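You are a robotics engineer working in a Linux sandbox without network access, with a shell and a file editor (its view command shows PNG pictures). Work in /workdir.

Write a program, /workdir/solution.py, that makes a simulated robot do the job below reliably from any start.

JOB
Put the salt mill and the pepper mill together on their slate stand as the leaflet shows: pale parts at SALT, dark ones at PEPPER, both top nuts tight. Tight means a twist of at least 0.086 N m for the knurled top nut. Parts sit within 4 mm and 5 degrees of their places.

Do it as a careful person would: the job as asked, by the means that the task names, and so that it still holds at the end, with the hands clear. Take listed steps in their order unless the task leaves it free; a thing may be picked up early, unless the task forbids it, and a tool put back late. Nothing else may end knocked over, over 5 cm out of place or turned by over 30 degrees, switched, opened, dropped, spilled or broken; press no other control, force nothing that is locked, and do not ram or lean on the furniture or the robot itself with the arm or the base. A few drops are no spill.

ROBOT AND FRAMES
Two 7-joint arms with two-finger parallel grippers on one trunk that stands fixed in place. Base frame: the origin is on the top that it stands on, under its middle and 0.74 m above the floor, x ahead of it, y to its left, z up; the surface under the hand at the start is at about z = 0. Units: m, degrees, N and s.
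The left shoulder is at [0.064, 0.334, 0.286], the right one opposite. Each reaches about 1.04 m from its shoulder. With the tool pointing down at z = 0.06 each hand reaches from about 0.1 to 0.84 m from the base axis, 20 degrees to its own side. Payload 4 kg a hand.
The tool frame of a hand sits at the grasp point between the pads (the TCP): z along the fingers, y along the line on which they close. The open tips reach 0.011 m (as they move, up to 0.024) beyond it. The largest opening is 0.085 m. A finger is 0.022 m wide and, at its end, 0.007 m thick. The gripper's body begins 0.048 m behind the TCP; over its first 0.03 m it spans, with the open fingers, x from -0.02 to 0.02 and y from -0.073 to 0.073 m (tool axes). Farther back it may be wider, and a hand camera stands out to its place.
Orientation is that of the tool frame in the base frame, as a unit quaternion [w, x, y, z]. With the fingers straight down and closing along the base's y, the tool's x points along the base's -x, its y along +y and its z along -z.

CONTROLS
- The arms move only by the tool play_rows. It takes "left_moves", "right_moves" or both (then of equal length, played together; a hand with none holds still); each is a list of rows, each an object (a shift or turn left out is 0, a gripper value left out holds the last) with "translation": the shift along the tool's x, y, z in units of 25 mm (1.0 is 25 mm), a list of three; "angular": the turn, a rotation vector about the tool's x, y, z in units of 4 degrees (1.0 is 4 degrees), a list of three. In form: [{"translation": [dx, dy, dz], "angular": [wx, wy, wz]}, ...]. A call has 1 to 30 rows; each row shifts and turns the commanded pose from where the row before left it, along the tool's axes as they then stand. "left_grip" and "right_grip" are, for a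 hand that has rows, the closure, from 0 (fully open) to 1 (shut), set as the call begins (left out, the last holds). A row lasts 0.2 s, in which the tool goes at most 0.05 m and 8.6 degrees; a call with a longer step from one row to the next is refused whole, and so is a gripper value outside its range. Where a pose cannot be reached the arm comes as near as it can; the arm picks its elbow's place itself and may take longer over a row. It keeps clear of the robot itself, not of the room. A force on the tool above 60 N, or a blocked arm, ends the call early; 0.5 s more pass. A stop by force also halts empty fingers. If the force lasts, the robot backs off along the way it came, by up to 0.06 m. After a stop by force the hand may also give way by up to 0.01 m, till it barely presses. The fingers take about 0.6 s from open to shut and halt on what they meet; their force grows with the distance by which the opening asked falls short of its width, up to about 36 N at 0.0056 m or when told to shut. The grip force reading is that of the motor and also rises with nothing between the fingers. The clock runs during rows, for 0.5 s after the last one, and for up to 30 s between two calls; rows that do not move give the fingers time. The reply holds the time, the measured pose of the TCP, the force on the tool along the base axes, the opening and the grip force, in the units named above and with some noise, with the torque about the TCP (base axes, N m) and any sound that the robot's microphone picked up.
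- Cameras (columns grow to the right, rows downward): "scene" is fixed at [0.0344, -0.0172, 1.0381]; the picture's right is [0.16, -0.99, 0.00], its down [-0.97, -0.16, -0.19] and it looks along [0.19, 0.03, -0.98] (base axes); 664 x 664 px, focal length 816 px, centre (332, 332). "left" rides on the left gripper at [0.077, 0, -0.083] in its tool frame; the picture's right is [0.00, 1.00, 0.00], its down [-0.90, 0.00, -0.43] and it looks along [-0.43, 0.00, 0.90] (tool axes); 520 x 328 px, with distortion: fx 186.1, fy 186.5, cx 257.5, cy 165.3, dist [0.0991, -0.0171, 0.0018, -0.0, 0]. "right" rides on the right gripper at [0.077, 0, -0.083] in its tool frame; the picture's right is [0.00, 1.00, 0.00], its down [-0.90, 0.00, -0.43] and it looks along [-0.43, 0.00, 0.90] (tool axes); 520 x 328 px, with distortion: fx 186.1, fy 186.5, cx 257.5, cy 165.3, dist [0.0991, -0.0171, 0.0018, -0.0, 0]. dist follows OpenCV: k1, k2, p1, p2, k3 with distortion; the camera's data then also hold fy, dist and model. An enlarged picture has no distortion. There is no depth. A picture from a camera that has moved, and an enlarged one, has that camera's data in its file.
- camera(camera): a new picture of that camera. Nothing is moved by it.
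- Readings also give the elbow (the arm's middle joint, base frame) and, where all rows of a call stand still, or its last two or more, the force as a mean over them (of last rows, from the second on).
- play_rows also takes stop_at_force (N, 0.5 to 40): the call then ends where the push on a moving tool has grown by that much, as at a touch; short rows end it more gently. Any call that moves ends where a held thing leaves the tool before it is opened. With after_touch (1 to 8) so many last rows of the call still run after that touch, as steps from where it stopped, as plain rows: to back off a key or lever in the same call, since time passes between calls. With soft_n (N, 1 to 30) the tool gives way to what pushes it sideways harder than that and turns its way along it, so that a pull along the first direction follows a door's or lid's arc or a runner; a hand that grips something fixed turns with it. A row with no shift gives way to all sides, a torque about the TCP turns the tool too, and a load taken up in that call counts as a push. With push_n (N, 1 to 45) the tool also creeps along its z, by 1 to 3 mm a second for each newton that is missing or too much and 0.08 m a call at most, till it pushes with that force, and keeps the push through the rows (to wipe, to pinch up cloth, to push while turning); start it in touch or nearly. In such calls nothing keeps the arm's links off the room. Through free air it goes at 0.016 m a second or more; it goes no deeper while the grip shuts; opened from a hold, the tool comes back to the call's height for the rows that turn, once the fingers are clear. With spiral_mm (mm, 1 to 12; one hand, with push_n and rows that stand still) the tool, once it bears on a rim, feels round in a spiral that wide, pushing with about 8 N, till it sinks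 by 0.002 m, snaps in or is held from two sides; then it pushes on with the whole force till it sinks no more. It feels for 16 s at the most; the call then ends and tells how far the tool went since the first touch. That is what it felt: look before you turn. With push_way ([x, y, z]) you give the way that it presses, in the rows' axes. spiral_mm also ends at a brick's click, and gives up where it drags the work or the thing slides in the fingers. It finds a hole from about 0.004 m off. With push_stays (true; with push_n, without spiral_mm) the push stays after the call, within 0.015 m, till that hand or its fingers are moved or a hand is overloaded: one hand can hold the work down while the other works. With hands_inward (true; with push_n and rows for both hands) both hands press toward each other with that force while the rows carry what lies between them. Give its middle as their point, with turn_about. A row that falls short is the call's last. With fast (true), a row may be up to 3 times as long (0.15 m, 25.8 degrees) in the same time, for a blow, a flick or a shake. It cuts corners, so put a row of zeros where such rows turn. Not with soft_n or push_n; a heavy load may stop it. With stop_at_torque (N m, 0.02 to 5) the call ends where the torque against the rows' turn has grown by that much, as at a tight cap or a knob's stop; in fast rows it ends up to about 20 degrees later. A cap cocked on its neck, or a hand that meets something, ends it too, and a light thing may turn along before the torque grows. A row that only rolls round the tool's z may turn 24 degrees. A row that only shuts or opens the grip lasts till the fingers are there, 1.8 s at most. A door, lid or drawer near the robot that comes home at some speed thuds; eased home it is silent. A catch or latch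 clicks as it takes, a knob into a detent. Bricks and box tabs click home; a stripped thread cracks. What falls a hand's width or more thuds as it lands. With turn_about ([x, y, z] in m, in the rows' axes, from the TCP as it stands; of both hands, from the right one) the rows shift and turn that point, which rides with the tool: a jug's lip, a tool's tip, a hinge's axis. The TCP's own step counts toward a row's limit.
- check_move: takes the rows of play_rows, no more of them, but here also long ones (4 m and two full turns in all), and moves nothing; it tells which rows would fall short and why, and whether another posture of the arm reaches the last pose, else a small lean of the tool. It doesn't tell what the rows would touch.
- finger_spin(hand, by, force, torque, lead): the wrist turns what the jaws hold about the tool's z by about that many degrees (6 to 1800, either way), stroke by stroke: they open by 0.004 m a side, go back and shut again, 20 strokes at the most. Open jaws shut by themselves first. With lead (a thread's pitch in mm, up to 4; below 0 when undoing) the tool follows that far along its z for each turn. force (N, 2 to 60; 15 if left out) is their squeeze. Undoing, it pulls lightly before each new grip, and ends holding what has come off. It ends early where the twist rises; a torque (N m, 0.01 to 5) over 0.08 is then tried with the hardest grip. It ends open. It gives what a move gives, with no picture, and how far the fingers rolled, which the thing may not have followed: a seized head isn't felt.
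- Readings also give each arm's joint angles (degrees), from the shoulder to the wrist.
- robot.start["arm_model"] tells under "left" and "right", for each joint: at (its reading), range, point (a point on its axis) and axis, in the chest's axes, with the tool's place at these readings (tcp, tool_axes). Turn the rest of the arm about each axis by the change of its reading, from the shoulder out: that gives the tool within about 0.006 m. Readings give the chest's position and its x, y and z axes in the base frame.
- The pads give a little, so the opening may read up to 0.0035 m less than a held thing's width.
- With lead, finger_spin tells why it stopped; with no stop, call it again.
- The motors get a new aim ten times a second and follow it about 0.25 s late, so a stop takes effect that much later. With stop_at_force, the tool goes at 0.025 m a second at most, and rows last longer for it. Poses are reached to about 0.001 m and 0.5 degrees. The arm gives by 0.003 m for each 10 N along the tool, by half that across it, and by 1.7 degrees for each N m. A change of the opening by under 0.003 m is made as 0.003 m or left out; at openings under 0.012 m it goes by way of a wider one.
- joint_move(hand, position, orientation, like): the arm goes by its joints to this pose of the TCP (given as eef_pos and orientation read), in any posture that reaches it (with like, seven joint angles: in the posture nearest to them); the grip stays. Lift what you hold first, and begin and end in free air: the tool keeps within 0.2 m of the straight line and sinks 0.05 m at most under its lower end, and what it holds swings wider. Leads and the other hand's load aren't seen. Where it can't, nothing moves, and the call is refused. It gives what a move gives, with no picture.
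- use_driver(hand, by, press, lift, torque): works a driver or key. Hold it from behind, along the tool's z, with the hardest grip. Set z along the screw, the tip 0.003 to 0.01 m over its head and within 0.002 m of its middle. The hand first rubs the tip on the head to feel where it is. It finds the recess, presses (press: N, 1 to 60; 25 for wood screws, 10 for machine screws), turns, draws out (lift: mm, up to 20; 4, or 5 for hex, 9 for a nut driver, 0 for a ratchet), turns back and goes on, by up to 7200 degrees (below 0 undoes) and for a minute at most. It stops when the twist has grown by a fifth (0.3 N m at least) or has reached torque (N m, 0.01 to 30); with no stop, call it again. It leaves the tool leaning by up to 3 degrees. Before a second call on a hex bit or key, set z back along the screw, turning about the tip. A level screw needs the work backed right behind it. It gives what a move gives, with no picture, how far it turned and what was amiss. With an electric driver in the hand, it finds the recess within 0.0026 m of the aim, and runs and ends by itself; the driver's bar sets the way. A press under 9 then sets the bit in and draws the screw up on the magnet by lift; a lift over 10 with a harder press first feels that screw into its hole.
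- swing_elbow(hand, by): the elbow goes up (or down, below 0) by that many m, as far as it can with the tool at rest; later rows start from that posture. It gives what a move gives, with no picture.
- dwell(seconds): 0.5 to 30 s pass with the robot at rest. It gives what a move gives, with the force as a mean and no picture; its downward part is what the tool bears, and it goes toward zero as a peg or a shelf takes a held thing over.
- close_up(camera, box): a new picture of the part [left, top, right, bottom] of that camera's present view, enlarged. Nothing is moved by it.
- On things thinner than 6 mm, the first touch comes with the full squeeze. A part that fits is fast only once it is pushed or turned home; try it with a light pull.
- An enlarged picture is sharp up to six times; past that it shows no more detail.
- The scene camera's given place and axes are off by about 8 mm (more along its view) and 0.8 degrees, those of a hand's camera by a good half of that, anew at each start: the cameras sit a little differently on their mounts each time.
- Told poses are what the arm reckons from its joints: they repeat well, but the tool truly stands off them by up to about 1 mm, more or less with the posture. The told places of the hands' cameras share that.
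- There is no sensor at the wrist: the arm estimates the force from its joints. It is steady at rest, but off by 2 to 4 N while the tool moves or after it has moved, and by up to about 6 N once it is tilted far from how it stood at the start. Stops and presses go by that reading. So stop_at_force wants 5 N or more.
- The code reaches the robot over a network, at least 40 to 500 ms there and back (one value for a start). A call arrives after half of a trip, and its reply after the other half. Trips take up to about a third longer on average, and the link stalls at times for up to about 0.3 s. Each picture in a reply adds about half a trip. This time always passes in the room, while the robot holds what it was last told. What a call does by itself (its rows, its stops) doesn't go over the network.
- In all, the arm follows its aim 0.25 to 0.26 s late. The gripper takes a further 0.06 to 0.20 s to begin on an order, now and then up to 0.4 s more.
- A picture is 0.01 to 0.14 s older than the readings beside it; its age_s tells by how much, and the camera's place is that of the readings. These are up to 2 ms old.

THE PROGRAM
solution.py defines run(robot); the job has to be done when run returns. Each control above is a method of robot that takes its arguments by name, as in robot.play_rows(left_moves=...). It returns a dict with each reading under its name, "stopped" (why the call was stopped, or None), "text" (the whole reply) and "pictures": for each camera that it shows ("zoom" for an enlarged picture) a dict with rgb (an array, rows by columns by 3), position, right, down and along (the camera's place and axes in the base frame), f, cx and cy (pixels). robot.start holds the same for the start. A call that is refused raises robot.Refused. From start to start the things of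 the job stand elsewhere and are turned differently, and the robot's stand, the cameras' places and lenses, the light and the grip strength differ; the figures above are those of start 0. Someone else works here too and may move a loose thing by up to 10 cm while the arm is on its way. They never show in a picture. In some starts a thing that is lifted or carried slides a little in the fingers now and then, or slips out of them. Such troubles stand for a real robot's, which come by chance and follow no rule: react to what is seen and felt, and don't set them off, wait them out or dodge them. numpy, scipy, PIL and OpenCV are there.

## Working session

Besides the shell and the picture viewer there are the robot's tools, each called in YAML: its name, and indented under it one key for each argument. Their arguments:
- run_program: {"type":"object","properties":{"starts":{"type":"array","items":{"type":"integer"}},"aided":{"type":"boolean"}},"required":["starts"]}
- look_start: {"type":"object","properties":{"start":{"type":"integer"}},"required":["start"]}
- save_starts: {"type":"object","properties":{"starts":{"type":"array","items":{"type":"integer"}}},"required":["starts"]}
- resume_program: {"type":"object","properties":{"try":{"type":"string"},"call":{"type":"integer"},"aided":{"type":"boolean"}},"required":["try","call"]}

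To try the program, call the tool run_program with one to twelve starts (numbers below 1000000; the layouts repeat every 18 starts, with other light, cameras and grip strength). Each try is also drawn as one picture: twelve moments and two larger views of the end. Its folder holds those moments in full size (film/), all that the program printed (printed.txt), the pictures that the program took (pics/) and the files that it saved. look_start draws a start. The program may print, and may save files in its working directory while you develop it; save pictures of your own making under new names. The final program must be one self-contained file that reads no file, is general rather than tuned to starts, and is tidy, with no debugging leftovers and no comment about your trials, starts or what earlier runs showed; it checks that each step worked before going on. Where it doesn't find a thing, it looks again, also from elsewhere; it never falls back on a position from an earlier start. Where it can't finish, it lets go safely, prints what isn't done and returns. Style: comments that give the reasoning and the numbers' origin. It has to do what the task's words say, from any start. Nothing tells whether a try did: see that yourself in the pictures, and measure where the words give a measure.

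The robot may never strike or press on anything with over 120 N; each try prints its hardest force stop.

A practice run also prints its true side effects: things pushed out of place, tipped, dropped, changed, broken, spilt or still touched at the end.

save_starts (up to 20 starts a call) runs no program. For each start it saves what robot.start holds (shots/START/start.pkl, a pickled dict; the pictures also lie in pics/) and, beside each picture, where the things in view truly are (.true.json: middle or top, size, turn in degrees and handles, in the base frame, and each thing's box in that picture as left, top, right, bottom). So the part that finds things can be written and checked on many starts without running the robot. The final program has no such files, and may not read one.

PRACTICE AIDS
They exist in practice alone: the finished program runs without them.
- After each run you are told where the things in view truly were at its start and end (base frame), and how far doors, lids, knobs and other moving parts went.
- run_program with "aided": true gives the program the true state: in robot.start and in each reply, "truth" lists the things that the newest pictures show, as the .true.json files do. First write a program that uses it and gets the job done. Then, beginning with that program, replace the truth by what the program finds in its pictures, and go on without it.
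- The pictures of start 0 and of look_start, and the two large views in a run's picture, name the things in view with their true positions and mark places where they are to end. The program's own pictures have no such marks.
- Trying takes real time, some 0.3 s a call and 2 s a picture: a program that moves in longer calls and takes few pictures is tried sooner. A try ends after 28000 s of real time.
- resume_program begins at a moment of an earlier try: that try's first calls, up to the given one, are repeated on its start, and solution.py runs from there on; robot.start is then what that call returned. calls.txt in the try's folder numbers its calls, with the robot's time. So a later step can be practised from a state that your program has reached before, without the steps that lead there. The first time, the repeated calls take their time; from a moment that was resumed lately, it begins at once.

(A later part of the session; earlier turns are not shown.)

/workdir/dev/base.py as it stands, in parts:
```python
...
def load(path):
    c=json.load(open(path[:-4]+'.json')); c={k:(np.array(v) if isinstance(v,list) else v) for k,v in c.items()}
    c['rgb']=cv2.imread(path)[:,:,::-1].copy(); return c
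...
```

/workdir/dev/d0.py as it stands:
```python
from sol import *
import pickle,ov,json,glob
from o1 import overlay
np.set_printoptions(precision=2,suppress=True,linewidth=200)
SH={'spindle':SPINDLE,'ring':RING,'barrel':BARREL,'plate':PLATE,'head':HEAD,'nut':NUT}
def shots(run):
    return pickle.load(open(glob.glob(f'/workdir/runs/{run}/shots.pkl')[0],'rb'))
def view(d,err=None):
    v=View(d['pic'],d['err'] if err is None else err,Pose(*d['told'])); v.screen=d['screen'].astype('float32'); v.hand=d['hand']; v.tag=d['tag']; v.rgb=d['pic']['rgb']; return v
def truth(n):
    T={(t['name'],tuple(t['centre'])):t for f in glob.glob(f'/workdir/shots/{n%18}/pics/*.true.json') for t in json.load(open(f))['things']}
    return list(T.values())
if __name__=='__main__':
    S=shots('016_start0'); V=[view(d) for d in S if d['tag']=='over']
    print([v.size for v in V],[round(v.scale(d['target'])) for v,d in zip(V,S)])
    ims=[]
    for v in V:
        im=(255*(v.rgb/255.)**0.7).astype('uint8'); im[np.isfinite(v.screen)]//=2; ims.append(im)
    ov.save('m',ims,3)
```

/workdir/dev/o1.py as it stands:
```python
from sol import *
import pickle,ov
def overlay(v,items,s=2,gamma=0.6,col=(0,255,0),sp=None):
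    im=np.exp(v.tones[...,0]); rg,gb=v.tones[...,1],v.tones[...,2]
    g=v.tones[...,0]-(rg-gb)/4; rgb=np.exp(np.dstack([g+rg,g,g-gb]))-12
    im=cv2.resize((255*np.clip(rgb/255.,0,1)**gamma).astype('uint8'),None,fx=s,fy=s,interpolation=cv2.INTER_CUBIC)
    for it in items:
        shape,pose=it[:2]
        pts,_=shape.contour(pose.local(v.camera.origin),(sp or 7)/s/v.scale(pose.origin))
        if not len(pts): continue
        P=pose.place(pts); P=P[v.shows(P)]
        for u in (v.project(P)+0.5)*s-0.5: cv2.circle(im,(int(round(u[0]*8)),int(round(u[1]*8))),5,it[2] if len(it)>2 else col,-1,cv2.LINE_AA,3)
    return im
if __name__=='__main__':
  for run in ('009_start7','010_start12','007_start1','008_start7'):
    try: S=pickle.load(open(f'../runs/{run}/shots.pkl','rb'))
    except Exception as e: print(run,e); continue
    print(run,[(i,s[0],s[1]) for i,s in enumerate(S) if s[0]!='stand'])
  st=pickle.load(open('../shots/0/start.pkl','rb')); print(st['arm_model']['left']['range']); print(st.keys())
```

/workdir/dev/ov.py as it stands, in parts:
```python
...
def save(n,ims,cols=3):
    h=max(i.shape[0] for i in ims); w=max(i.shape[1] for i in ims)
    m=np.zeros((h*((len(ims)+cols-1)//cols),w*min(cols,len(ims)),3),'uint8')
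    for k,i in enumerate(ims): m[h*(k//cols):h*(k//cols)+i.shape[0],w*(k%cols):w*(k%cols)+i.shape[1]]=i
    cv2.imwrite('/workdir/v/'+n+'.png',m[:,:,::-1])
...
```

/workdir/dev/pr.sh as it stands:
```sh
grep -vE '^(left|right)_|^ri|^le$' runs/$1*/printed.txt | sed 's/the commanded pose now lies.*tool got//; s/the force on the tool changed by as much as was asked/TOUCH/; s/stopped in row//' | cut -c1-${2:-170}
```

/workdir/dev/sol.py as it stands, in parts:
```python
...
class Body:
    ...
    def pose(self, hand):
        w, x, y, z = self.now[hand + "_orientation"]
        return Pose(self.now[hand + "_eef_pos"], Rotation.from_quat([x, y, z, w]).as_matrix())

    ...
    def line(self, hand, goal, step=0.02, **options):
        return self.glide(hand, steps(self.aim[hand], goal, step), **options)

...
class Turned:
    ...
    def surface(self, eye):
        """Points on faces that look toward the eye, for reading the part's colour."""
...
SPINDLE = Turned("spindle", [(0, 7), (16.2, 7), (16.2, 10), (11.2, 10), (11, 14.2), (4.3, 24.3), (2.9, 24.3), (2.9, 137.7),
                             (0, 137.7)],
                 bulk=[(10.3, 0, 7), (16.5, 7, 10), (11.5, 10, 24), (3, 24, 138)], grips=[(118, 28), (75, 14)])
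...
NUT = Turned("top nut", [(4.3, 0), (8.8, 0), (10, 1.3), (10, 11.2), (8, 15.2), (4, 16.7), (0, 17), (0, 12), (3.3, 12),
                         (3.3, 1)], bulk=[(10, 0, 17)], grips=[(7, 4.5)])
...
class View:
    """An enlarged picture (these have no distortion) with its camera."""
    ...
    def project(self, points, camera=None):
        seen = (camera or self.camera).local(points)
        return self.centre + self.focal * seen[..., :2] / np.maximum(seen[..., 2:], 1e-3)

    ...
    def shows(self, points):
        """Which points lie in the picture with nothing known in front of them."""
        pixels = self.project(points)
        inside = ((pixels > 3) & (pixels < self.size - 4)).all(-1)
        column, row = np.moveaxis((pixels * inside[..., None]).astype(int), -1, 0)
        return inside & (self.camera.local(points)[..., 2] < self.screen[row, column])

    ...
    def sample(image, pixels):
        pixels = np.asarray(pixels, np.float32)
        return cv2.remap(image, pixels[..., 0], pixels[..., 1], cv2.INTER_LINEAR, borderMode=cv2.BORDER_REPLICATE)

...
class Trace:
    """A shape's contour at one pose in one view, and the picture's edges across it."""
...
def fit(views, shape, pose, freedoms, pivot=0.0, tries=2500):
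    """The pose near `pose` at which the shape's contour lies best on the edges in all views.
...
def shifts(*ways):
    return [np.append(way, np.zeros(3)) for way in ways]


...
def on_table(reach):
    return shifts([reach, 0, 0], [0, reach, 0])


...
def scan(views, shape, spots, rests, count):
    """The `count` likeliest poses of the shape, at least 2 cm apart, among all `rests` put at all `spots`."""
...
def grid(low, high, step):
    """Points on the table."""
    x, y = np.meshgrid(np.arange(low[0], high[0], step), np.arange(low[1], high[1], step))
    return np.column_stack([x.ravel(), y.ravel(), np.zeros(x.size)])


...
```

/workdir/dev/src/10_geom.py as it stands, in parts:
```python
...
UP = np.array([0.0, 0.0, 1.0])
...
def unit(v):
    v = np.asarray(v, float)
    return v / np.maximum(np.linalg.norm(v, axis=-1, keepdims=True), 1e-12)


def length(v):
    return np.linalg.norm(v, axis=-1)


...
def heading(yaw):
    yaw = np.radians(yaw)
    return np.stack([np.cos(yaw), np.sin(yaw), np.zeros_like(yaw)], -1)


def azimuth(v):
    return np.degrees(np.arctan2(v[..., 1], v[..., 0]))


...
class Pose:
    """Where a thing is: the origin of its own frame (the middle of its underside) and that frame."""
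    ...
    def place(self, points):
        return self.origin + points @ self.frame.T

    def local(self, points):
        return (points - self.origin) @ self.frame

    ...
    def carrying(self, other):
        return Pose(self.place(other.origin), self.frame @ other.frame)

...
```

View /workdir/v/m.png

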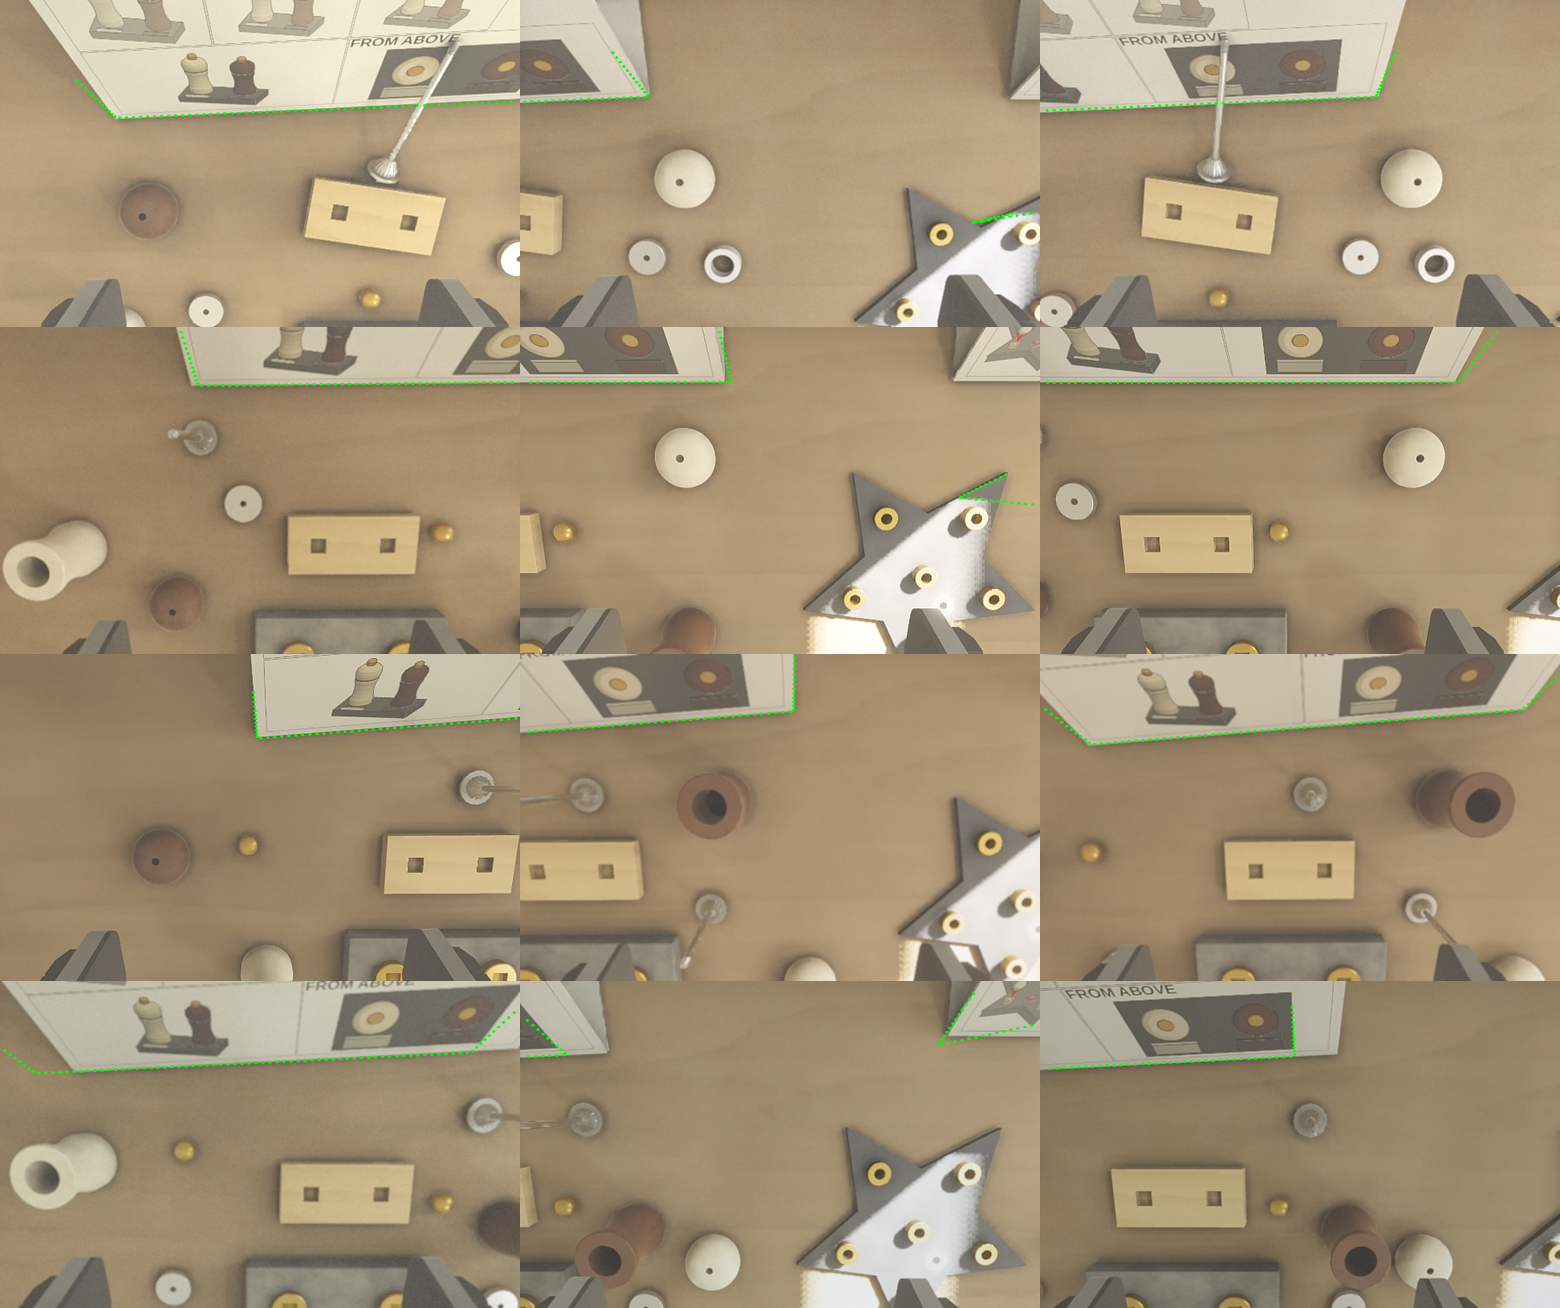

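```bash
cd /workdir/dev; cat sh.py; cd ..; sh dev/pr.sh 012 150 | head -70; cd dev; cat > d4.py <<'E'
from d0 import *
S,E,ST=pickle.load(open('../runs/012_start9/shots.pkl','rb'))
print([type(x) for x in S[15]], S[15][0], [k for k in range(len(S)) if S[k][0]=='foot'])
ims=[(255*(S[k][2]['rgb']/255.)**0.7).astype('uint8') for k in (15,16,17,21,22,23)]
ov.save('m',ims,3)
E
python3 d4.py
```

```text
from o1 import *
import sys,glob
S,err,st=pickle.load(open(glob.glob(f'/workdir/runs/{sys.argv[1]}*/shots.pkl')[0],'rb'))
if len(sys.argv)<3: print([(i,s[0]) for i,s in enumerate(S) if s[0]!='stand'])
else: ov.save('m',[(255*(S[int(i)][2]['rgb']/255)**0.7).astype('uint8') for i in sys.argv[2:]],3)
left 8 [-4.35 -0.29 -7.71] [ 0.6   0.04 -0.27] [ 0.56 -2.1   0.69] 0.06
pick mill spindle right 0 [0.12 0.03] [ 0.01 -0.3  -0.62] 0.79 1.0
  grip None None 0.0059 [ 1.4  2.  -1.1] [-0.21 -0.5  -0.02]
  view 60.0 70 0.17
  foot [-2.57 -2.05  2.91] 0.51 9 0.5 0.39
  foot [-0.58 -0.12  3.13] 0.48 47 0.35 0.17
  held [ 0.24  0.18 -0.5 ] [-0.5  -0.22 -0.  ] 0.72 0.92
  socket [0.23 0.13 0.  ] 0.72
  down  11 (right hand): TOUCH;  [-0.02  0.24  0.4 ] [ 2.5  0.6 -0.5] call 153.1
  seated [ 0.33 -0.22  0.12] 0.6 0.68
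pick mill spindle right 0 [0.12 0.03] [-0.27  0.23 -0.62] 0.78 1.0
  grip None None 0.0059 [ 0.4  0.2 -1.2] [ 0.07 -0.03  0.18]
  view 45.0 70 0.17
  foot [-1.11 -0.27  2.68] 0.62 70 0.5 0.35
  foot [-0.53  0.05  2.51] 0.63 6 0.53 0.22
  held [-0.36 -0.54  0.32] [ 0.13 -0.32  0.  ] 0.76 0.91
  socket [0.26 0.06 0.  ] 0.72
  down  11 (right hand): TOUCH;  [0.23 0.34 0.5 ] [ 0.2 -0.5  0.3] call 198.1
  seated [ 0.79 -0.43 -1.48] 0.2 0.79
pick salt grinding ring right 40 [0.01 0.01] [-0.65 -0.07 -0.62] 0.93 1.0
  grip None None 0.0355 [ 3.7 -1.3 -1.8] [-0.65 -0.03  0.16]
  held [ 0.37 -0.06 -2.43] [-0.18  0.8   0.  ] 0.84 0.79
  down None [0.06 0.43 0.7 ] [ 2.7 -2.2  4. ] call 238.6
  seated [-0.31  0.09  1.05] 0.0 0.85
pick pepper grinding ring left 40 [0.01 0.01] [0.51 0.56 0.69] 0.01 1.0
  grip None None 0.0 [1.1 0.8 2.6] [-1.05  0.12  0.14]
  held [2.57 0.22 1.22] [-0.05  2.21  0.  ] 0.12 0.85
  down  8 (left hand): TOUCH;  [ -0.28  -0.55 126.1 ] [0.8 1.1 1.9] call 274.2
  spiral None [  2.32  -0.05 126.1 ] clock: 291.8
  seated [0. 0. 0.] 0.0 0.0
pick salt mill barrel left 0 [0.09 0.01] [-0.43 -0.68  0.69] 0.83 1.0
  grip None None 0.0507 [0.4 0.9 0. ] [-0.17  0.18 -0.25]
  held [0.97 0.06 0.24] [ 0.37  1.03 -0.  ] 0.74 0.8
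  down  4 (left hand): TOUCH;  [0.77 0.31 0.4 ] [-0.1 -0.9  0.4] call 328.2
  seated [ 1.92 -1.13 -1.11] 0.8 0.76
pick pepper mill barrel right 20 [0.09 0.01] [-0.62 -0.1  -0.62] 0.7 1.0
  grip None None 0.0511 [ 2.6 -0.5 -1.6] [-0.05  0.07  0.13]
  held [-1.07 -0.08  1.09] [ 0.23  0.87 -0.  ] 0.86 0.79
  down  4 (right hand): TOUCH;  [-1.55  0.25 -0.3 ] [ 1.8 -0.3 -0.1] call 365.4
  seated [-2.1   0.54 -1.85] 0.2 0.79
pick drive plate left 0 [0.01 0.  ] [ 0.3  -0.41  0.69] 0.95 1.0
  grip None None 0.0355 [-1.2 -0.9  0.6] [ 0.   -0.29 -0.12]
  held [-0.62 -0.28  0.03] [0.07 0.29 0.  ] 0.9 0.74
  down  17 (left hand): TOUCH;  [-0.43  0.18  0.6 ] [0.4 0.  1.5] call 401.0
  seated [-0.02  0.34 -0.18] 0.4 0.82
pick drive plate left 0 [0.01 0.  ] [ 0.65 -0.52  0.69] 0.95 1.0
  grip None None 0.0363 [ 0.1 -0.9  1.5] [-0.45  0.22 -0.02]
  held [-0.1  -0.68 -0.28] [ 0.11 -0.24  0.  ] 0.95 0.75
  down  7 (left hand): TOUCH;  [-0.15 -0.71 53.8 ] [ 0.  -1.4  0.3] call 431.1
  spiral None [-0.35 -3.11 53.8 ] clock: 448.7
  seated [ 3.24  2.62 -2.  ] 0.8 0.28
pick salt mill head right 20 [0.02 0.01] [-0.86 -0.19 -0.62] 0.97 1.0
  grip None None 0.0555 [ 3.2 -1.4 -0.4] [-0.16  0.12  0.2 ]
  held [-0.14  0.14 -0.18] [-0.09  0.14 -0.  ] 0.89 0.79
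  down  16 (right hand): TOUCH;  [-0.66  0.76 -1.1 ] [ 2.8 -1.4 -0.2] call 483.6
  seated [-0.51  0.17 -1.22] 0.3 0.88
pick pepper mill head left 0 [0.02 0.01] [-0.41 -0.82  0.69] 0.72 1.0
  grip None None 0.0551 [-1.2 -1.   0.4] [-0.19 -0.08  0.37]
  held [-0.41  0.19 -0.  ] [-0.24  0.51 -0.  ] 0.84 0.87
  down None [-0.46 -0.69 -2.  ] [-1.5  1.   1.7] call 523.2
  seated [-0.18 -0.73 -3.01] 3.2 0.8
pick knurled top nut left 0 [0.01 0.  ] [-0.49 -0.72  0.69] 0.89 1.0
  grip None None 0.0196 [-0.2  0.6  2.4] [-0.51 -0.08  0.58]
  held [-1.3   1.06  0.34] [-0.3  -0.54 -0.  ] 0.91 0.59
  down  8 (left hand): TOUCH;  [0.05 0.19 5.1 ] [-0.5 -1.6  0.5] call 550.8
  spin None [1.35 1.59 2.2 ] clock: 614.1
  spin None [ 3.35  0.99 -0.2 ] clock: 684.3
  seated [0.41 0.17 0.08] 1.3 0.84
pick knurled top nut left 0 [0.01 0.  ] [ 0.97 -1.57  0.69] 0.89 1.0
  grip None None 0.02 [-0.1 -0.4  0.7] [0.03 0.17 0.18]
[<class 'str'>, <class 'str'>, <class 'dict'>, <class 'dict'>] mill spindle table [16, 17, 22, 23]
```

View /workdir/v/m.png

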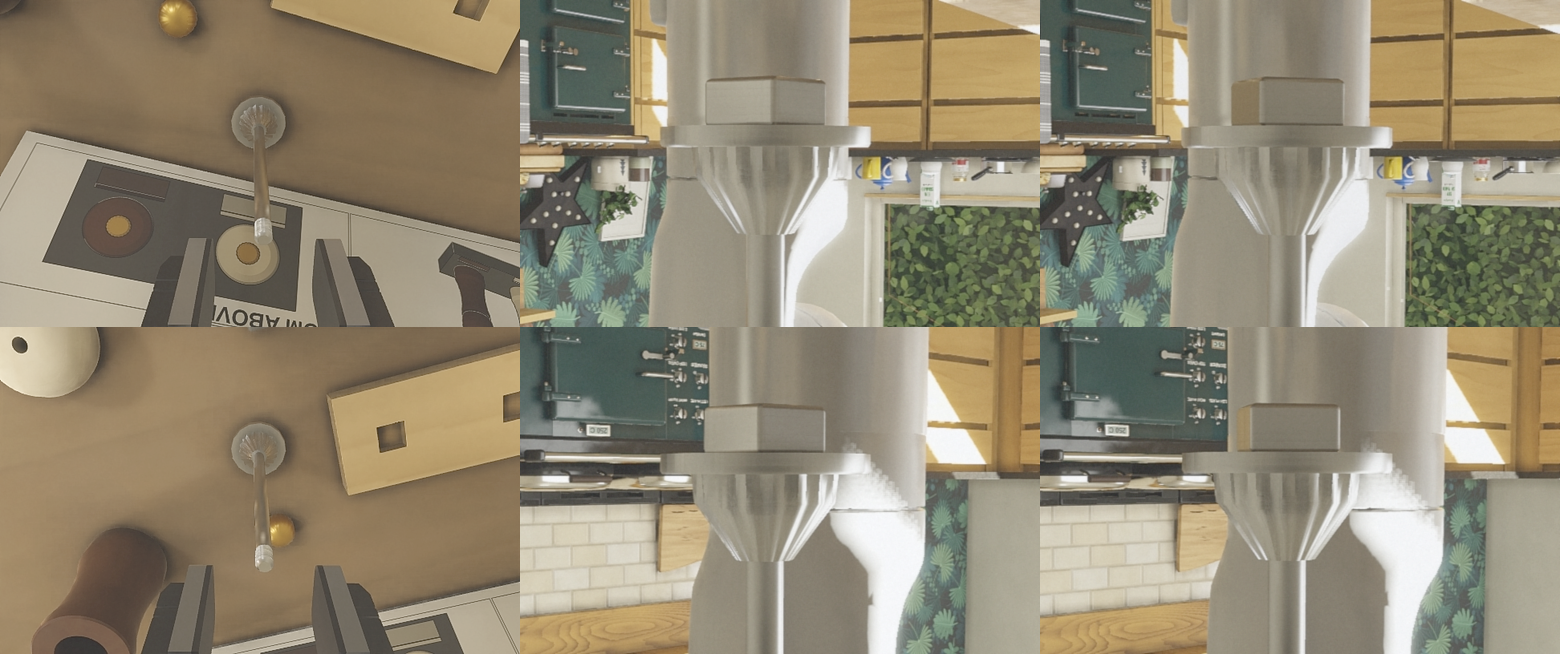

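```bash
cd /workdir/dev; cat > d4.py <<'E'
from d0 import *
S,E,ST=pickle.load(open('../runs/012_start9/shots.pkl','rb'))
def tool(now,h):
    w,x,y,z=now[h+'_orientation']; return Pose(now[h+'_eef_pos'],Rotation.from_quat([x,y,z,w]).as_matrix())
def foot_scores(view,pose,half=0.0062,r=0.0008):
    eye = pose.local(view.camera.origin); toward=unit(eye*[1,1,0]); side=np.cross(UP,toward)
    across=np.arange(-140,141)/1e4
    points=across[:,None]*side+np.linspace(0.002,0.005,9)[:,None,None]*UP
    profile=view.sample(view.tones,view.project(pose.place(points))).mean(0)
    slope=length(np.gradient(cv2.GaussianBlur(profile,(1,0),sigmaX=0.01,sigmaY=2),axis=0))
    credit=slope/(slope+0.01)
    corners=half*2**.5*heading(np.arange(90.0)[:,None]+[45,135,225,315])
    at=corners@side/(1-corners@toward/length(eye))
    near=np.take_along_axis(at,np.argmax(corners@toward,1)[:,None],1)[:,0]
    edges=np.stack([at.min(1)-r,near,at.max(1)+r],1)
    offs=np.arange(-20,21)/1e4
    sc=np.interp(edges[...,None]+offs,across,credit).mean(1)
    pk=[(round(across[i]*1e3,1),round(slope[i]*1e3)) for i in range(1,280) if slope[i]>slope[i-1] and slope[i]>=slope[i+1] and slope[i]>0.003]
    return sc.max(1),offs[sc.argmax(1)],[(float(a),int(b)) for a,b in pk]
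for ks,true in (((16,17),99),((22,23),95)):
    tot=0
    for k in ks:
        v=View(S[k][2],E['left']); T=tool(S[k][3],'right')
        # spindle frame = old convention: base frame at the grasp
        T0=tool(S[ks[0]-1][3],'right'); hold=Pose([0,0,0.1095],T0.frame.T)
        P=T.carrying(hold); P,m,sh=fit([v],SPINDLE,P,shifts([.004,0,0],[0,.004,0],[0,0,.012]))
        print(k,T.local(P.origin)*1e3,m, azimuth(P.local(v.camera.origin)))
        sc,o,pk=foot_scores(v,P); tot=tot+sc; print('  ',sc.argmax(),sc.max().round(2),o[sc.argmax()],pk); print('  ',sc[::5])
    print(true%90,tot.argmax(),tot[::3]/2)
E
python3 d4.py
```

```text
16 [  2.19  -1.03 111.29] 0.49484566986290046 60.58591492160962
   10 0.79 -0.0002 [(-13.4, 136), (-12.1, 20), (-11.0, 18), (-9.6, 38), (-2.5, 7), (-2.0, 12), (-1.1, 51), (8.8, 8), (9.3, 37), (10.3, 23), (13.7, 6)]
   [0.58 0.71 0.79 0.57 0.56 0.54 0.52 0.43 0.32 0.32 0.34 0.31 0.27 0.34 0.33 0.41 0.41 0.44]
17 [  0.45   0.15 111.02] 0.4817102537101077 30.705453754399443
   12 0.85 0.0006 [(-12.6, 141), (-11.3, 20), (-10.4, 19), (-8.8, 7), (-8.3, 58), (4.0, 22), (4.7, 47), (9.1, 82), (10.8, 25), (13.7, 3)]
   [0.64 0.67 0.79 0.77 0.55 0.51 0.52 0.41 0.36 0.48 0.61 0.51 0.5  0.55 0.58 0.55 0.56 0.55]
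9 11 [0.61 0.65 0.69 0.78 0.8  0.67 0.56 0.56 0.54 0.55 0.52 0.43 0.38 0.35 0.36 0.4  0.46 0.47 0.44 0.39 0.39 0.44 0.45 0.45 0.45 0.48 0.48 0.49 0.49 0.51]
22 [  0.69  -0.67 111.73] 0.5771893233875685 45.833371639766206
   8 0.89 0.0002 [(-13.4, 5), (-12.4, 10), (-11.4, 5), (-9.3, 79), (-8.8, 46), (0.5, 9), (1.4, 64), (6.4, 3), (9.8, 132), (10.7, 21), (11.4, 16), (12.4, 3), (13.6, 21)]
   [0.75 0.82 0.86 0.61 0.59 0.4  0.41 0.39 0.43 0.42 0.37 0.42 0.4  0.39 0.52 0.61 0.62 0.63]
23 [  0.71  -0.24 111.73] 0.576704030598952 16.15082912881095
   0 0.87 0.0012 [(-13.2, 8), (-12.1, 8), (-11.3, 8), (-8.1, 94), (-7.5, 75), (5.7, 41), (6.2, 43), (7.2, 5), (8.2, 35), (8.9, 15), (9.6, 157), (10.9, 20), (11.5, 18), (12.1, 14), (13.2, 3), (13.8, 4)]
   [0.87 0.78 0.77 0.81 0.74 0.62 0.59 0.62 0.65 0.55 0.54 0.56 0.53 0.56 0.54 0.53 0.6  0.68]
5 8 [0.81 0.77 0.84 0.84 0.72 0.71 0.73 0.59 0.51 0.49 0.5  0.53 0.52 0.53 0.52 0.48 0.44 0.46 0.49 0.48 0.46 0.46 0.47 0.51 0.57 0.57 0.58 0.62 0.65 0.72]
```

```bash
cd /workdir/dev; python3 - <<'E'
s=open('d4.py').read()
a=s.index("    corners=half"); b=s.index("    pk=[")
s=s[:a]+'''    corners=0.0094*heading(np.arange(90.0)[:,None]+(np.array([45,135,225,315])[:,None]+[-2.6,2.6]).ravel())
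    at=corners@side/(1-corners@toward/length(eye))
    near=np.take_along_axis(at,np.argsort(corners@toward,1)[:,-2:],1)
    edges=np.column_stack([at.min(1),near,at.max(1)])
    faces=edges[:,:1]+np.linspace(0,1,60)*(edges[:,3:]-edges[:,:1])
    flat=np.abs(faces[:,:,None]-edges[:,None]).min(2)>0.001
    offs=np.arange(-15,16)[:,None,None]/1e4
    sc=(np.interp(edges+offs,across,credit).mean(2)-0.5*(np.interp(faces+offs,across,credit)*flat).max(2)).T; offs=offs.ravel()
'''+s[b:]
s=s.replace("print('  ',sc.argmax(),sc.max().round(2),o[sc.argmax()],pk)","print('  ',sc.argmax(),sc.max().round(2),o[sc.argmax()])")
open('d4.py','w').write(s)
E
python3 d4.py
```

```text
16 [  2.19  -1.03 111.29] 0.49484566986290046 60.58591492160962
   7 0.64 -0.0001
   [ 0.36  0.56  0.54  0.32  0.1   0.01 -0.05 -0.1  -0.15 -0.16 -0.15 -0.19 -0.29 -0.17 -0.13 -0.13 -0.09  0.15]
17 [  0.45   0.15 111.02] 0.4817102537101077 30.705453754399443
   8 0.71 0.0006
   [ 0.09  0.5   0.7   0.37  0.27  0.1   0.18  0.04 -0.11 -0.04  0.08  0.04 -0.    0.    0.    0.01 -0.01 -0.01]
9 8 [ 0.22  0.4   0.62  0.65  0.51  0.35  0.23  0.12  0.09  0.08  0.07 -0.03 -0.08 -0.12 -0.11 -0.1  -0.04 -0.05 -0.06 -0.15 -0.15 -0.13 -0.07 -0.05 -0.06 -0.06 -0.04 -0.04  0.01  0.15]
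22 [  0.69  -0.67 111.73] 0.5771893233875685 45.833371639766206
   6 0.66 0.0001
   [ 0.56  0.66  0.45  0.24  0.01 -0.1  -0.09 -0.07 -0.07 -0.12 -0.18 -0.14 -0.11 -0.11 -0.07  0.06  0.08  0.11]
23 [  0.71  -0.24 111.73] 0.576704030598952 16.15082912881095
   19 0.75 -0.0013
   [ 0.45  0.69  0.56  0.75  0.69  0.11  0.06  0.1   0.11  0.06  0.    0.   -0.01 -0.01  0.01  0.03  0.1   0.29]
5 6 [ 0.51  0.6   0.67  0.57  0.46  0.49  0.39  0.24  0.01 -0.02 -0.02 -0.01  0.02  0.02 -0.01 -0.03 -0.12 -0.07 -0.07 -0.05 -0.06 -0.05 -0.06 -0.04  0.    0.04  0.06  0.09  0.17  0.27]
```

```bash
cd /workdir/dev; cat > d2.py <<'E'
from d0 import *
import time,sys
cal=pickle.load(open('cal.pkl','rb'))
def shade(views,shape,pose):
    out=[]
    for v in views:
        P=pose.place(shape.surface(pose.local(v.camera.origin))); P=P[v.shows(P)]
        Q=pose.at(shape.height/2)*[1,1,0]+(shape.radius+0.025)*heading(np.arange(0,360,10.)); Q=Q[v.shows(Q)]
        if len(P)>10 and len(Q)>10: out.append(np.median(v.sample(v.tones,v.project(P)[None])[0],0)-np.median(v.sample(v.tones,v.project(Q)[None])[0],0))
    return np.median(out,0) if out else np.zeros(3)
def purity(views,shape,pose):
    a=b=0
    for v in views:
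        t=Trace(v,shape,pose,0.001)
        if t.share<0.8: continue
        px=np.rint(t.pixels).astype('int32'); inside=np.zeros(v.size[::-1],'uint8'); line=inside.copy()
        cv2.fillConvexPoly(inside,cv2.convexHull(px),1); line[px[:,1],px[:,0]]=1; line=cv2.dilate(line,cv2.getStructuringElement(cv2.MORPH_ELLIPSE,(5,5)))
        w=v.w; a+=w[line>0].sum(); b+=w[(line|inside)>0].sum()
    return a/max(b,1e-6)
for n in map(int,sys.argv[1:]):
    S=shots(f'016_start{n}'); V=[view(d,cal[n,d['hand']][0]) for d in S if d['tag']!='near']; T=truth(n)
    for v in V:
        channel = np.argmax(np.hypot(*v.slopes), 2)[..., None]
        right, down = (np.take_along_axis(slope, channel, 2)[..., 0] for slope in v.slopes)
        v.w = (cv2.Canny((16 * right).astype(np.int16), (16 * down).astype(np.int16), 16 * 3, 16 * 5, L2gradient=True) > 0)*np.minimum(np.hypot(right,down),20)
    spots=grid((-0.05,-0.42),(0.58,0.45),0.003); print('start',n)
    for name,sh in SH.items():
        t0=time.time(); C=scan(V,sh,spots,[Pose([0,0,0])],4); t1=time.time(); out=[]
        for c in C:
            p,m,share=fit(V,sh,c,on_table(0.004))
            t=min(T,key=lambda t:length((t['centre']-p.origin)[:2])); d=length((t['centre']-p.origin)[:2])*1e3
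            ok=name in t['name'] and d<8
            out.append(('*' if ok else t['name'].split()[-1][:4] if d<40 else '-')+f' {m:.2f}x{purity(V,sh,p):.2f}'+(f" {t['name'][:4]} {shade(V,sh,p)[0]:.2f}" if ok and t['name'][:4] in('salt','pepp') else ''))
        print(f'  {name:8}',' | '.join(out))
E
export OMP_NUM_THREADS=1 OPENBLAS_NUM_THREADS=1; python3 d2.py 0 1 3 > /tmp/a & python3 d2.py 4 8 14 > /tmp/b; wait; cat /tmp/a /tmp/b
```

```text
start 0
  spindle  * 0.64x0.81 | ring 0.35x0.76 | ring 0.30x0.60 | nut 0.18x0.45
  ring     * 0.59x0.76 pepp -0.43 | * 0.86x0.95 salt 0.64 | spin 0.44x0.81 | plat 0.44x0.88
  barrel   * 0.76x0.86 salt 0.58 | * 0.62x0.73 pepp -0.24 | head 0.21x0.49 | plat 0.14x0.35
  plate    * 0.68x0.96 | * 0.73x1.00 | ring 0.67x0.60 | ring 0.49x0.52
  head     * 0.96x0.90 salt 0.57 | * 0.63x0.70 pepp -0.29 | barr 0.50x0.63 | barr 0.33x0.46
  nut      * 0.61x0.55 | ring 0.58x0.71 | * 0.62x0.58 | spin 0.53x0.61
start 1
  spindle  * 0.71x0.89 | * 0.77x0.89 | ring 0.34x0.74 | plat 0.27x0.72
  ring     * 0.85x0.94 pepp -0.48 | * 0.88x0.97 salt 0.64 | spin 0.48x0.70 | plat 0.46x0.85
  barrel   * 0.86x0.93 salt 0.63 | * 0.76x0.86 pepp -0.49 | head 0.23x0.31 | head 0.28x0.48
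  plate    * 0.86x0.99 | * 0.79x0.99 | ring 0.60x0.60 | ring 0.64x0.62
  head     * 0.61x0.68 pepp -0.30 | * 0.97x0.84 salt 0.56 | barr 0.44x0.44 | barr 0.44x0.59
  nut      * 0.78x0.68 | * 0.74x0.61 | - 0.65x0.59 | - 0.53x0.59
start 3
  spindle  * 0.71x0.79 | * 0.65x0.87 | ring 0.28x0.58 | ring 0.28x0.77
  ring     * 0.78x0.92 salt 0.65 | * 0.77x0.97 pepp -0.45 | spin 0.49x0.71 | spin 0.46x0.74
  barrel   * 0.83x0.91 salt 0.63 | * 0.71x0.79 pepp -0.23 | head 0.28x0.58 | head 0.20x0.39
  plate    * 0.78x1.00 | * 0.70x1.00 | ring 0.47x0.51 | ring 0.63x0.68
  head     * 0.91x0.75 salt 0.58 | * 0.62x0.65 pepp -0.31 | barr 0.43x0.63 | barr 0.43x0.46
  nut      * 0.66x0.58 | * 0.67x0.65 | - 0.63x0.59 | - 0.53x0.53
start 4
  spindle  * 0.66x0.87 | * 0.78x0.83 | ring 0.35x0.82 | ring 0.30x0.67
  ring     * 0.87x0.98 salt 0.69 | * 0.78x0.94 pepp -0.44 | spin 0.47x0.71 | spin 0.36x0.57
  barrel   * 0.85x0.86 salt 0.59 | * 0.64x0.66 pepp -0.17 | head 0.25x0.39 | head 0.25x0.52
  plate    * 0.81x0.99 | * 0.78x1.00 | ring 0.62x0.58 | ring 0.52x0.58
  head     * 0.91x0.90 salt 0.65 | * 0.58x0.69 pepp -0.26 | barr 0.36x0.45 | barr 0.43x0.52
  nut      * 0.72x0.52 | * 0.67x0.64 | - 0.72x0.63 | - 0.53x0.52
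start 8
  spindle  * 0.71x0.91 | * 0.69x0.87 | ring 0.32x0.77 | nut 0.20x0.69
  ring     * 0.71x0.77 salt 0.69 | * 0.68x0.94 pepp -0.57 | spin 0.49x0.76 | spin 0.44x0.75
  barrel   * 0.88x0.89 salt 0.69 | * 0.62x0.86 pepp -0.23 | head 0.27x0.39 | head 0.24x0.46
  plate    * 0.74x1.00 | * 0.68x1.00 | ring 0.57x0.50 | spin 0.50x0.45
  head     * 0.82x0.87 salt 0.59 | * 0.56x0.62 pepp -0.27 | barr 0.45x0.56 | barr 0.33x0.60
  nut      * 0.66x0.54 | * 0.78x0.58 | - 0.70x0.61 | - 0.55x0.59
start 14
  spindle  * 0.68x0.84 | ring 0.30x0.70 | ring 0.33x0.71 | nut 0.25x0.69
  ring     * 0.76x0.96 pepp -0.52 | * 0.83x0.95 salt 0.66 | spin 0.37x0.62 | plat 0.40x0.84
  barrel   * 0.87x0.94 salt 0.49 | * 0.69x0.84 pepp -0.18 | head 0.28x0.56 | - 0.18x0.00
  plate    * 0.82x0.99 | * 0.71x1.00 | ring 0.58x0.67 | ring 0.66x0.58
  head     * 0.85x0.89 salt 0.55 | * 0.60x0.76 pepp -0.29 | barr 0.49x0.58 | barr 0.31x0.36
  nut      * 0.73x0.61 | * 0.67x0.66 | ring 0.57x0.68 | - 0.64x0.57
```

```bash
cd /workdir/dev; cat > d5.py <<'E'
from d0 import *
import time,sys
cal=pickle.load(open('cal.pkl','rb'))
def tones(views,shape,pose):
    out=[]
    for v in views:
        P=pose.place(shape.surface(pose.local(v.camera.origin))); P=P[v.shows(P)]
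        Q=pose.at(shape.height/2)*[1,1,0]+(shape.radius+0.025)*heading(np.arange(0,360,10.)); Q=Q[v.shows(Q)]
        if len(P)>10 and len(Q)>10:
            a=v.sample(v.tones,v.project(P)[None])[0]; out.append(np.hstack([a,a-np.median(v.sample(v.tones,v.project(Q)[None])[0],0)]))
    return np.vstack(out) if out else np.zeros((1,6))
for n in map(int,sys.argv[1:]):
    S=shots(f'016_start{n}'); V=[view(d,cal[n,d['hand']][0]) for d in S if d['tag']!='near']; T=truth(n)
    spots=grid((-0.05,-0.55),(0.58,0.45),0.003); name,sh='nut',NUT
    C=scan(V,sh,spots,[Pose([0,0,0])],7); out=[]
    for c in C:
        p,m,share=fit(V,sh,c,on_table(0.004))
        t=min(T,key=lambda t:length((t['centre']-p.origin)[:2])); d=length((t['centre']-p.origin)[:2])*1e3
        ok=name in t['name'] and d<8; a=tones(V,sh,p)
        if ok or d>40: out.append(('*' if ok else '-')+f' {m:.2f} {np.percentile(a[:,2],[20,50])} {np.percentile(a[:,5],[20,50])}')
    print(n,' | '.join(out))
E
export OMP_NUM_THREADS=1 OPENBLAS_NUM_THREADS=1; python3 d5.py 0 1 3 2 5 > /tmp/a & python3 d5.py 4 8 14 6 7 > /tmp/b; wait; cat /tmp/a /tmp/b | cut -c1-200
```

```text
0 * 0.61 [0.63 0.76] [0.31 0.42] | * 0.62 [0.43 0.67] [0.19 0.39] | - 0.76 [0.52 0.61] [0.44 0.52] | - 0.70 [0.35 0.41] [0.33 0.4 ] | - 0.57 [0.31 0.47] [0.21 0.38]
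1 * 0.74 [0.64 0.76] [0.25 0.37] | * 0.78 [0.71 0.8 ] [0.3 0.4] | - 0.65 [0.23 0.73] [0.09 0.6 ] | - 0.77 [0.2  0.23] [0.17 0.2 ] | - 0.55 [0.25 0.5 ] [0.15 0.41] | - 0.63 [0.33 0.39] [0.03 0.09]
3 * 0.66 [0.65 0.76] [0.31 0.42] | * 0.66 [0.65 0.75] [0.3 0.4] | - 0.69 [0.18 0.21] [0.18 0.21] | - 0.62 [0.32 0.69] [0.2  0.57] | - 0.54 [0.22 0.42] [0.1  0.35] | - 0.65 [0.31 0.37] [0.02 0.09] | - 
2 * 0.73 [0.54 0.7 ] [0.19 0.34] | * 0.61 [0.65 0.77] [0.28 0.4 ] | - 0.68 [0.61 0.72] [0.5  0.61] | - 0.63 [0.18 0.22] [0.08 0.13]
5 * 0.63 [0.63 0.73] [0.28 0.37] | * 0.71 [0.62 0.7 ] [0.28 0.36] | - 0.73 [0.56 0.69] [0.48 0.61] | - 0.70 [0.3  0.54] [0.19 0.42] | - 0.68 [0.45 0.52] [0.41 0.48] | - 0.81 [0.05 0.06] [0.05 0.06]
4 * 0.72 [0.63 0.74] [0.29 0.39] | * 0.67 [0.56 0.71] [0.27 0.42] | - 0.73 [0.29 0.72] [0.16 0.59] | - 0.69 [0.28 0.31] [0.26 0.29] | - 0.53 [0.41 0.6 ] [0.32 0.49] | - 0.63 [0.43 0.5 ] [0.21 0.29]
8 * 0.66 [0.62 0.73] [0.27 0.38] | * 0.77 [0.58 0.67] [0.25 0.34] | - 0.70 [0.15 0.66] [0.01 0.51] | - 0.76 [0.29 0.33] [0.25 0.29] | - 0.54 [0.39 0.61] [0.25 0.51] | - 0.67 [0.37 0.45] [0.13 0.21]
14 * 0.67 [0.61 0.69] [0.29 0.37] | * 0.73 [0.62 0.72] [0.29 0.39] | - 0.77 [0.28 0.61] [0.22 0.54] | - 0.71 [0.26 0.29] [0.27 0.31] | - 0.64 [0.35 0.67] [0.28 0.6 ] | - 0.61 [0.44 0.53] [0.24 0.34]
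6 * 0.72 [0.64 0.74] [0.27 0.37] | * 0.65 [0.64 0.76] [0.28 0.4 ] | - 0.70 [0.3  0.34] [0.26 0.3 ] | - 0.62 [0.52 0.72] [0.36 0.57] | - 0.69 [0.38 0.66] [0.26 0.53] | - 0.50 [0.49 0.65] [0.39 0.55]
7 * 0.68 [0.65 0.77] [0.27 0.39] | * 0.62 [0.61 0.7 ] [0.25 0.33] | - 0.57 [0.33 0.56] [0.24 0.46] | - 0.74 [0.58 0.74] [0.45 0.61] | - 0.79 [0.43 0.58] [0.28 0.44] | - 0.60 [0.21 0.26] [0.17 0.22]
```

```bash
cd /workdir/dev; ls src; cat src/65_scan.py | head -5; grep -n "LEAFLET" src/*.py; python3 - <<'E'
import json,glob
t=json.load(open(glob.glob('/workdir/shots/0/pics/*scene.true.json')[0]))
print(t.keys()); print(t['things'][0]); print([x for x in t['things'] if 'block' in x['name']])
E
cat ../runs/014_start9/printed.txt | cut -c1-400 | grep -vE '^(left|right)_' | head -20
```

```text
10_geom.py
20_arm.py
30_space.py
40_body.py
50_shapes.py
60_vision.py
65_scan.py
70_mover.py
80_survey.py
# ---------------------------------------------------------------- searching pictures for a shape

@functools.lru_cache(maxsize=None)
def outlines(shape):
    """48 points of the contour and their directions, for an eye in the shape's xz plane at 0, 4 ... 180 degrees off z."""
src/50_shapes.py:144:LEAFLET = Drawn("leaflet", (0, 210, 265), [np.array([(29, 210, 80), (0, 210, 0), (0, -210, 0), (29, -210, 80),
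src/65_scan.py:57:    shown = [view.shows(spots + min(shape.height, 0.04) / 2 * UP) | (shape is LEAFLET) for view in views]
dict_keys(['time_s', 'things'])
{'name': 'mill spindle', 'centre': [0.464, -0.028, 0.046], 'size': [0.033, 0.033, 0.138], 'yaw': 83.0, 'tilt': 58, 'foot_top_z': [-0.008, 0.1], 'box': [370, 112, 422, 217]}
[{'name': 'spindle block', 'centre': [0.369, -0.008, 0.009], 'size': [0.13, 0.06, 0.017], 'yaw': -99.0, 'tilt': 0, 'foot_top_z': [0.0, 0.017], 'box': [316, 204, 426, 279]}]
spin 0.13 ['fingers rolled: 296.0', 'strokes: 4', 'stopped: the twist at the wrist rose to the torque asked for'] [('spindle', 87.0), ('ll head', -40.0), ('top nut', 155.0)]
[0.01, (0.08, 154.0), (0.02, 153.0), (0.13, 152.0), (0.15, 152.0), (0.27, 150.0)]
spin 0.2 ['fingers rolled: 2.0', 'strokes: 2', 'stopped: the twist at the wrist rose to the torque asked for'] [('spindle', 87.0), ('ll head', -41.0), ('top nut', 149.0)]
[0.02, (-0.02, 148.0), (0.06, 147.0), (0.29, 146.0), (0.26, 145.0), (0.32, 144.0)]
spin 0.3 ['fingers rolled: 21.0', 'strokes: 2', 'stopped: the twist at the wrist rose to the torque asked for'] [('spindle', 85.0), ('ll head', -44.0), ('top nut', 141.0)]
spin 0.45 ['fingers rolled: 36.0', 'strokes: 2', 'stopped: the twist at the wrist rose to the torque asked for'] [('spindle', 85.0), ('ll head', -45.0), ('top nut', 137.0)]
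```

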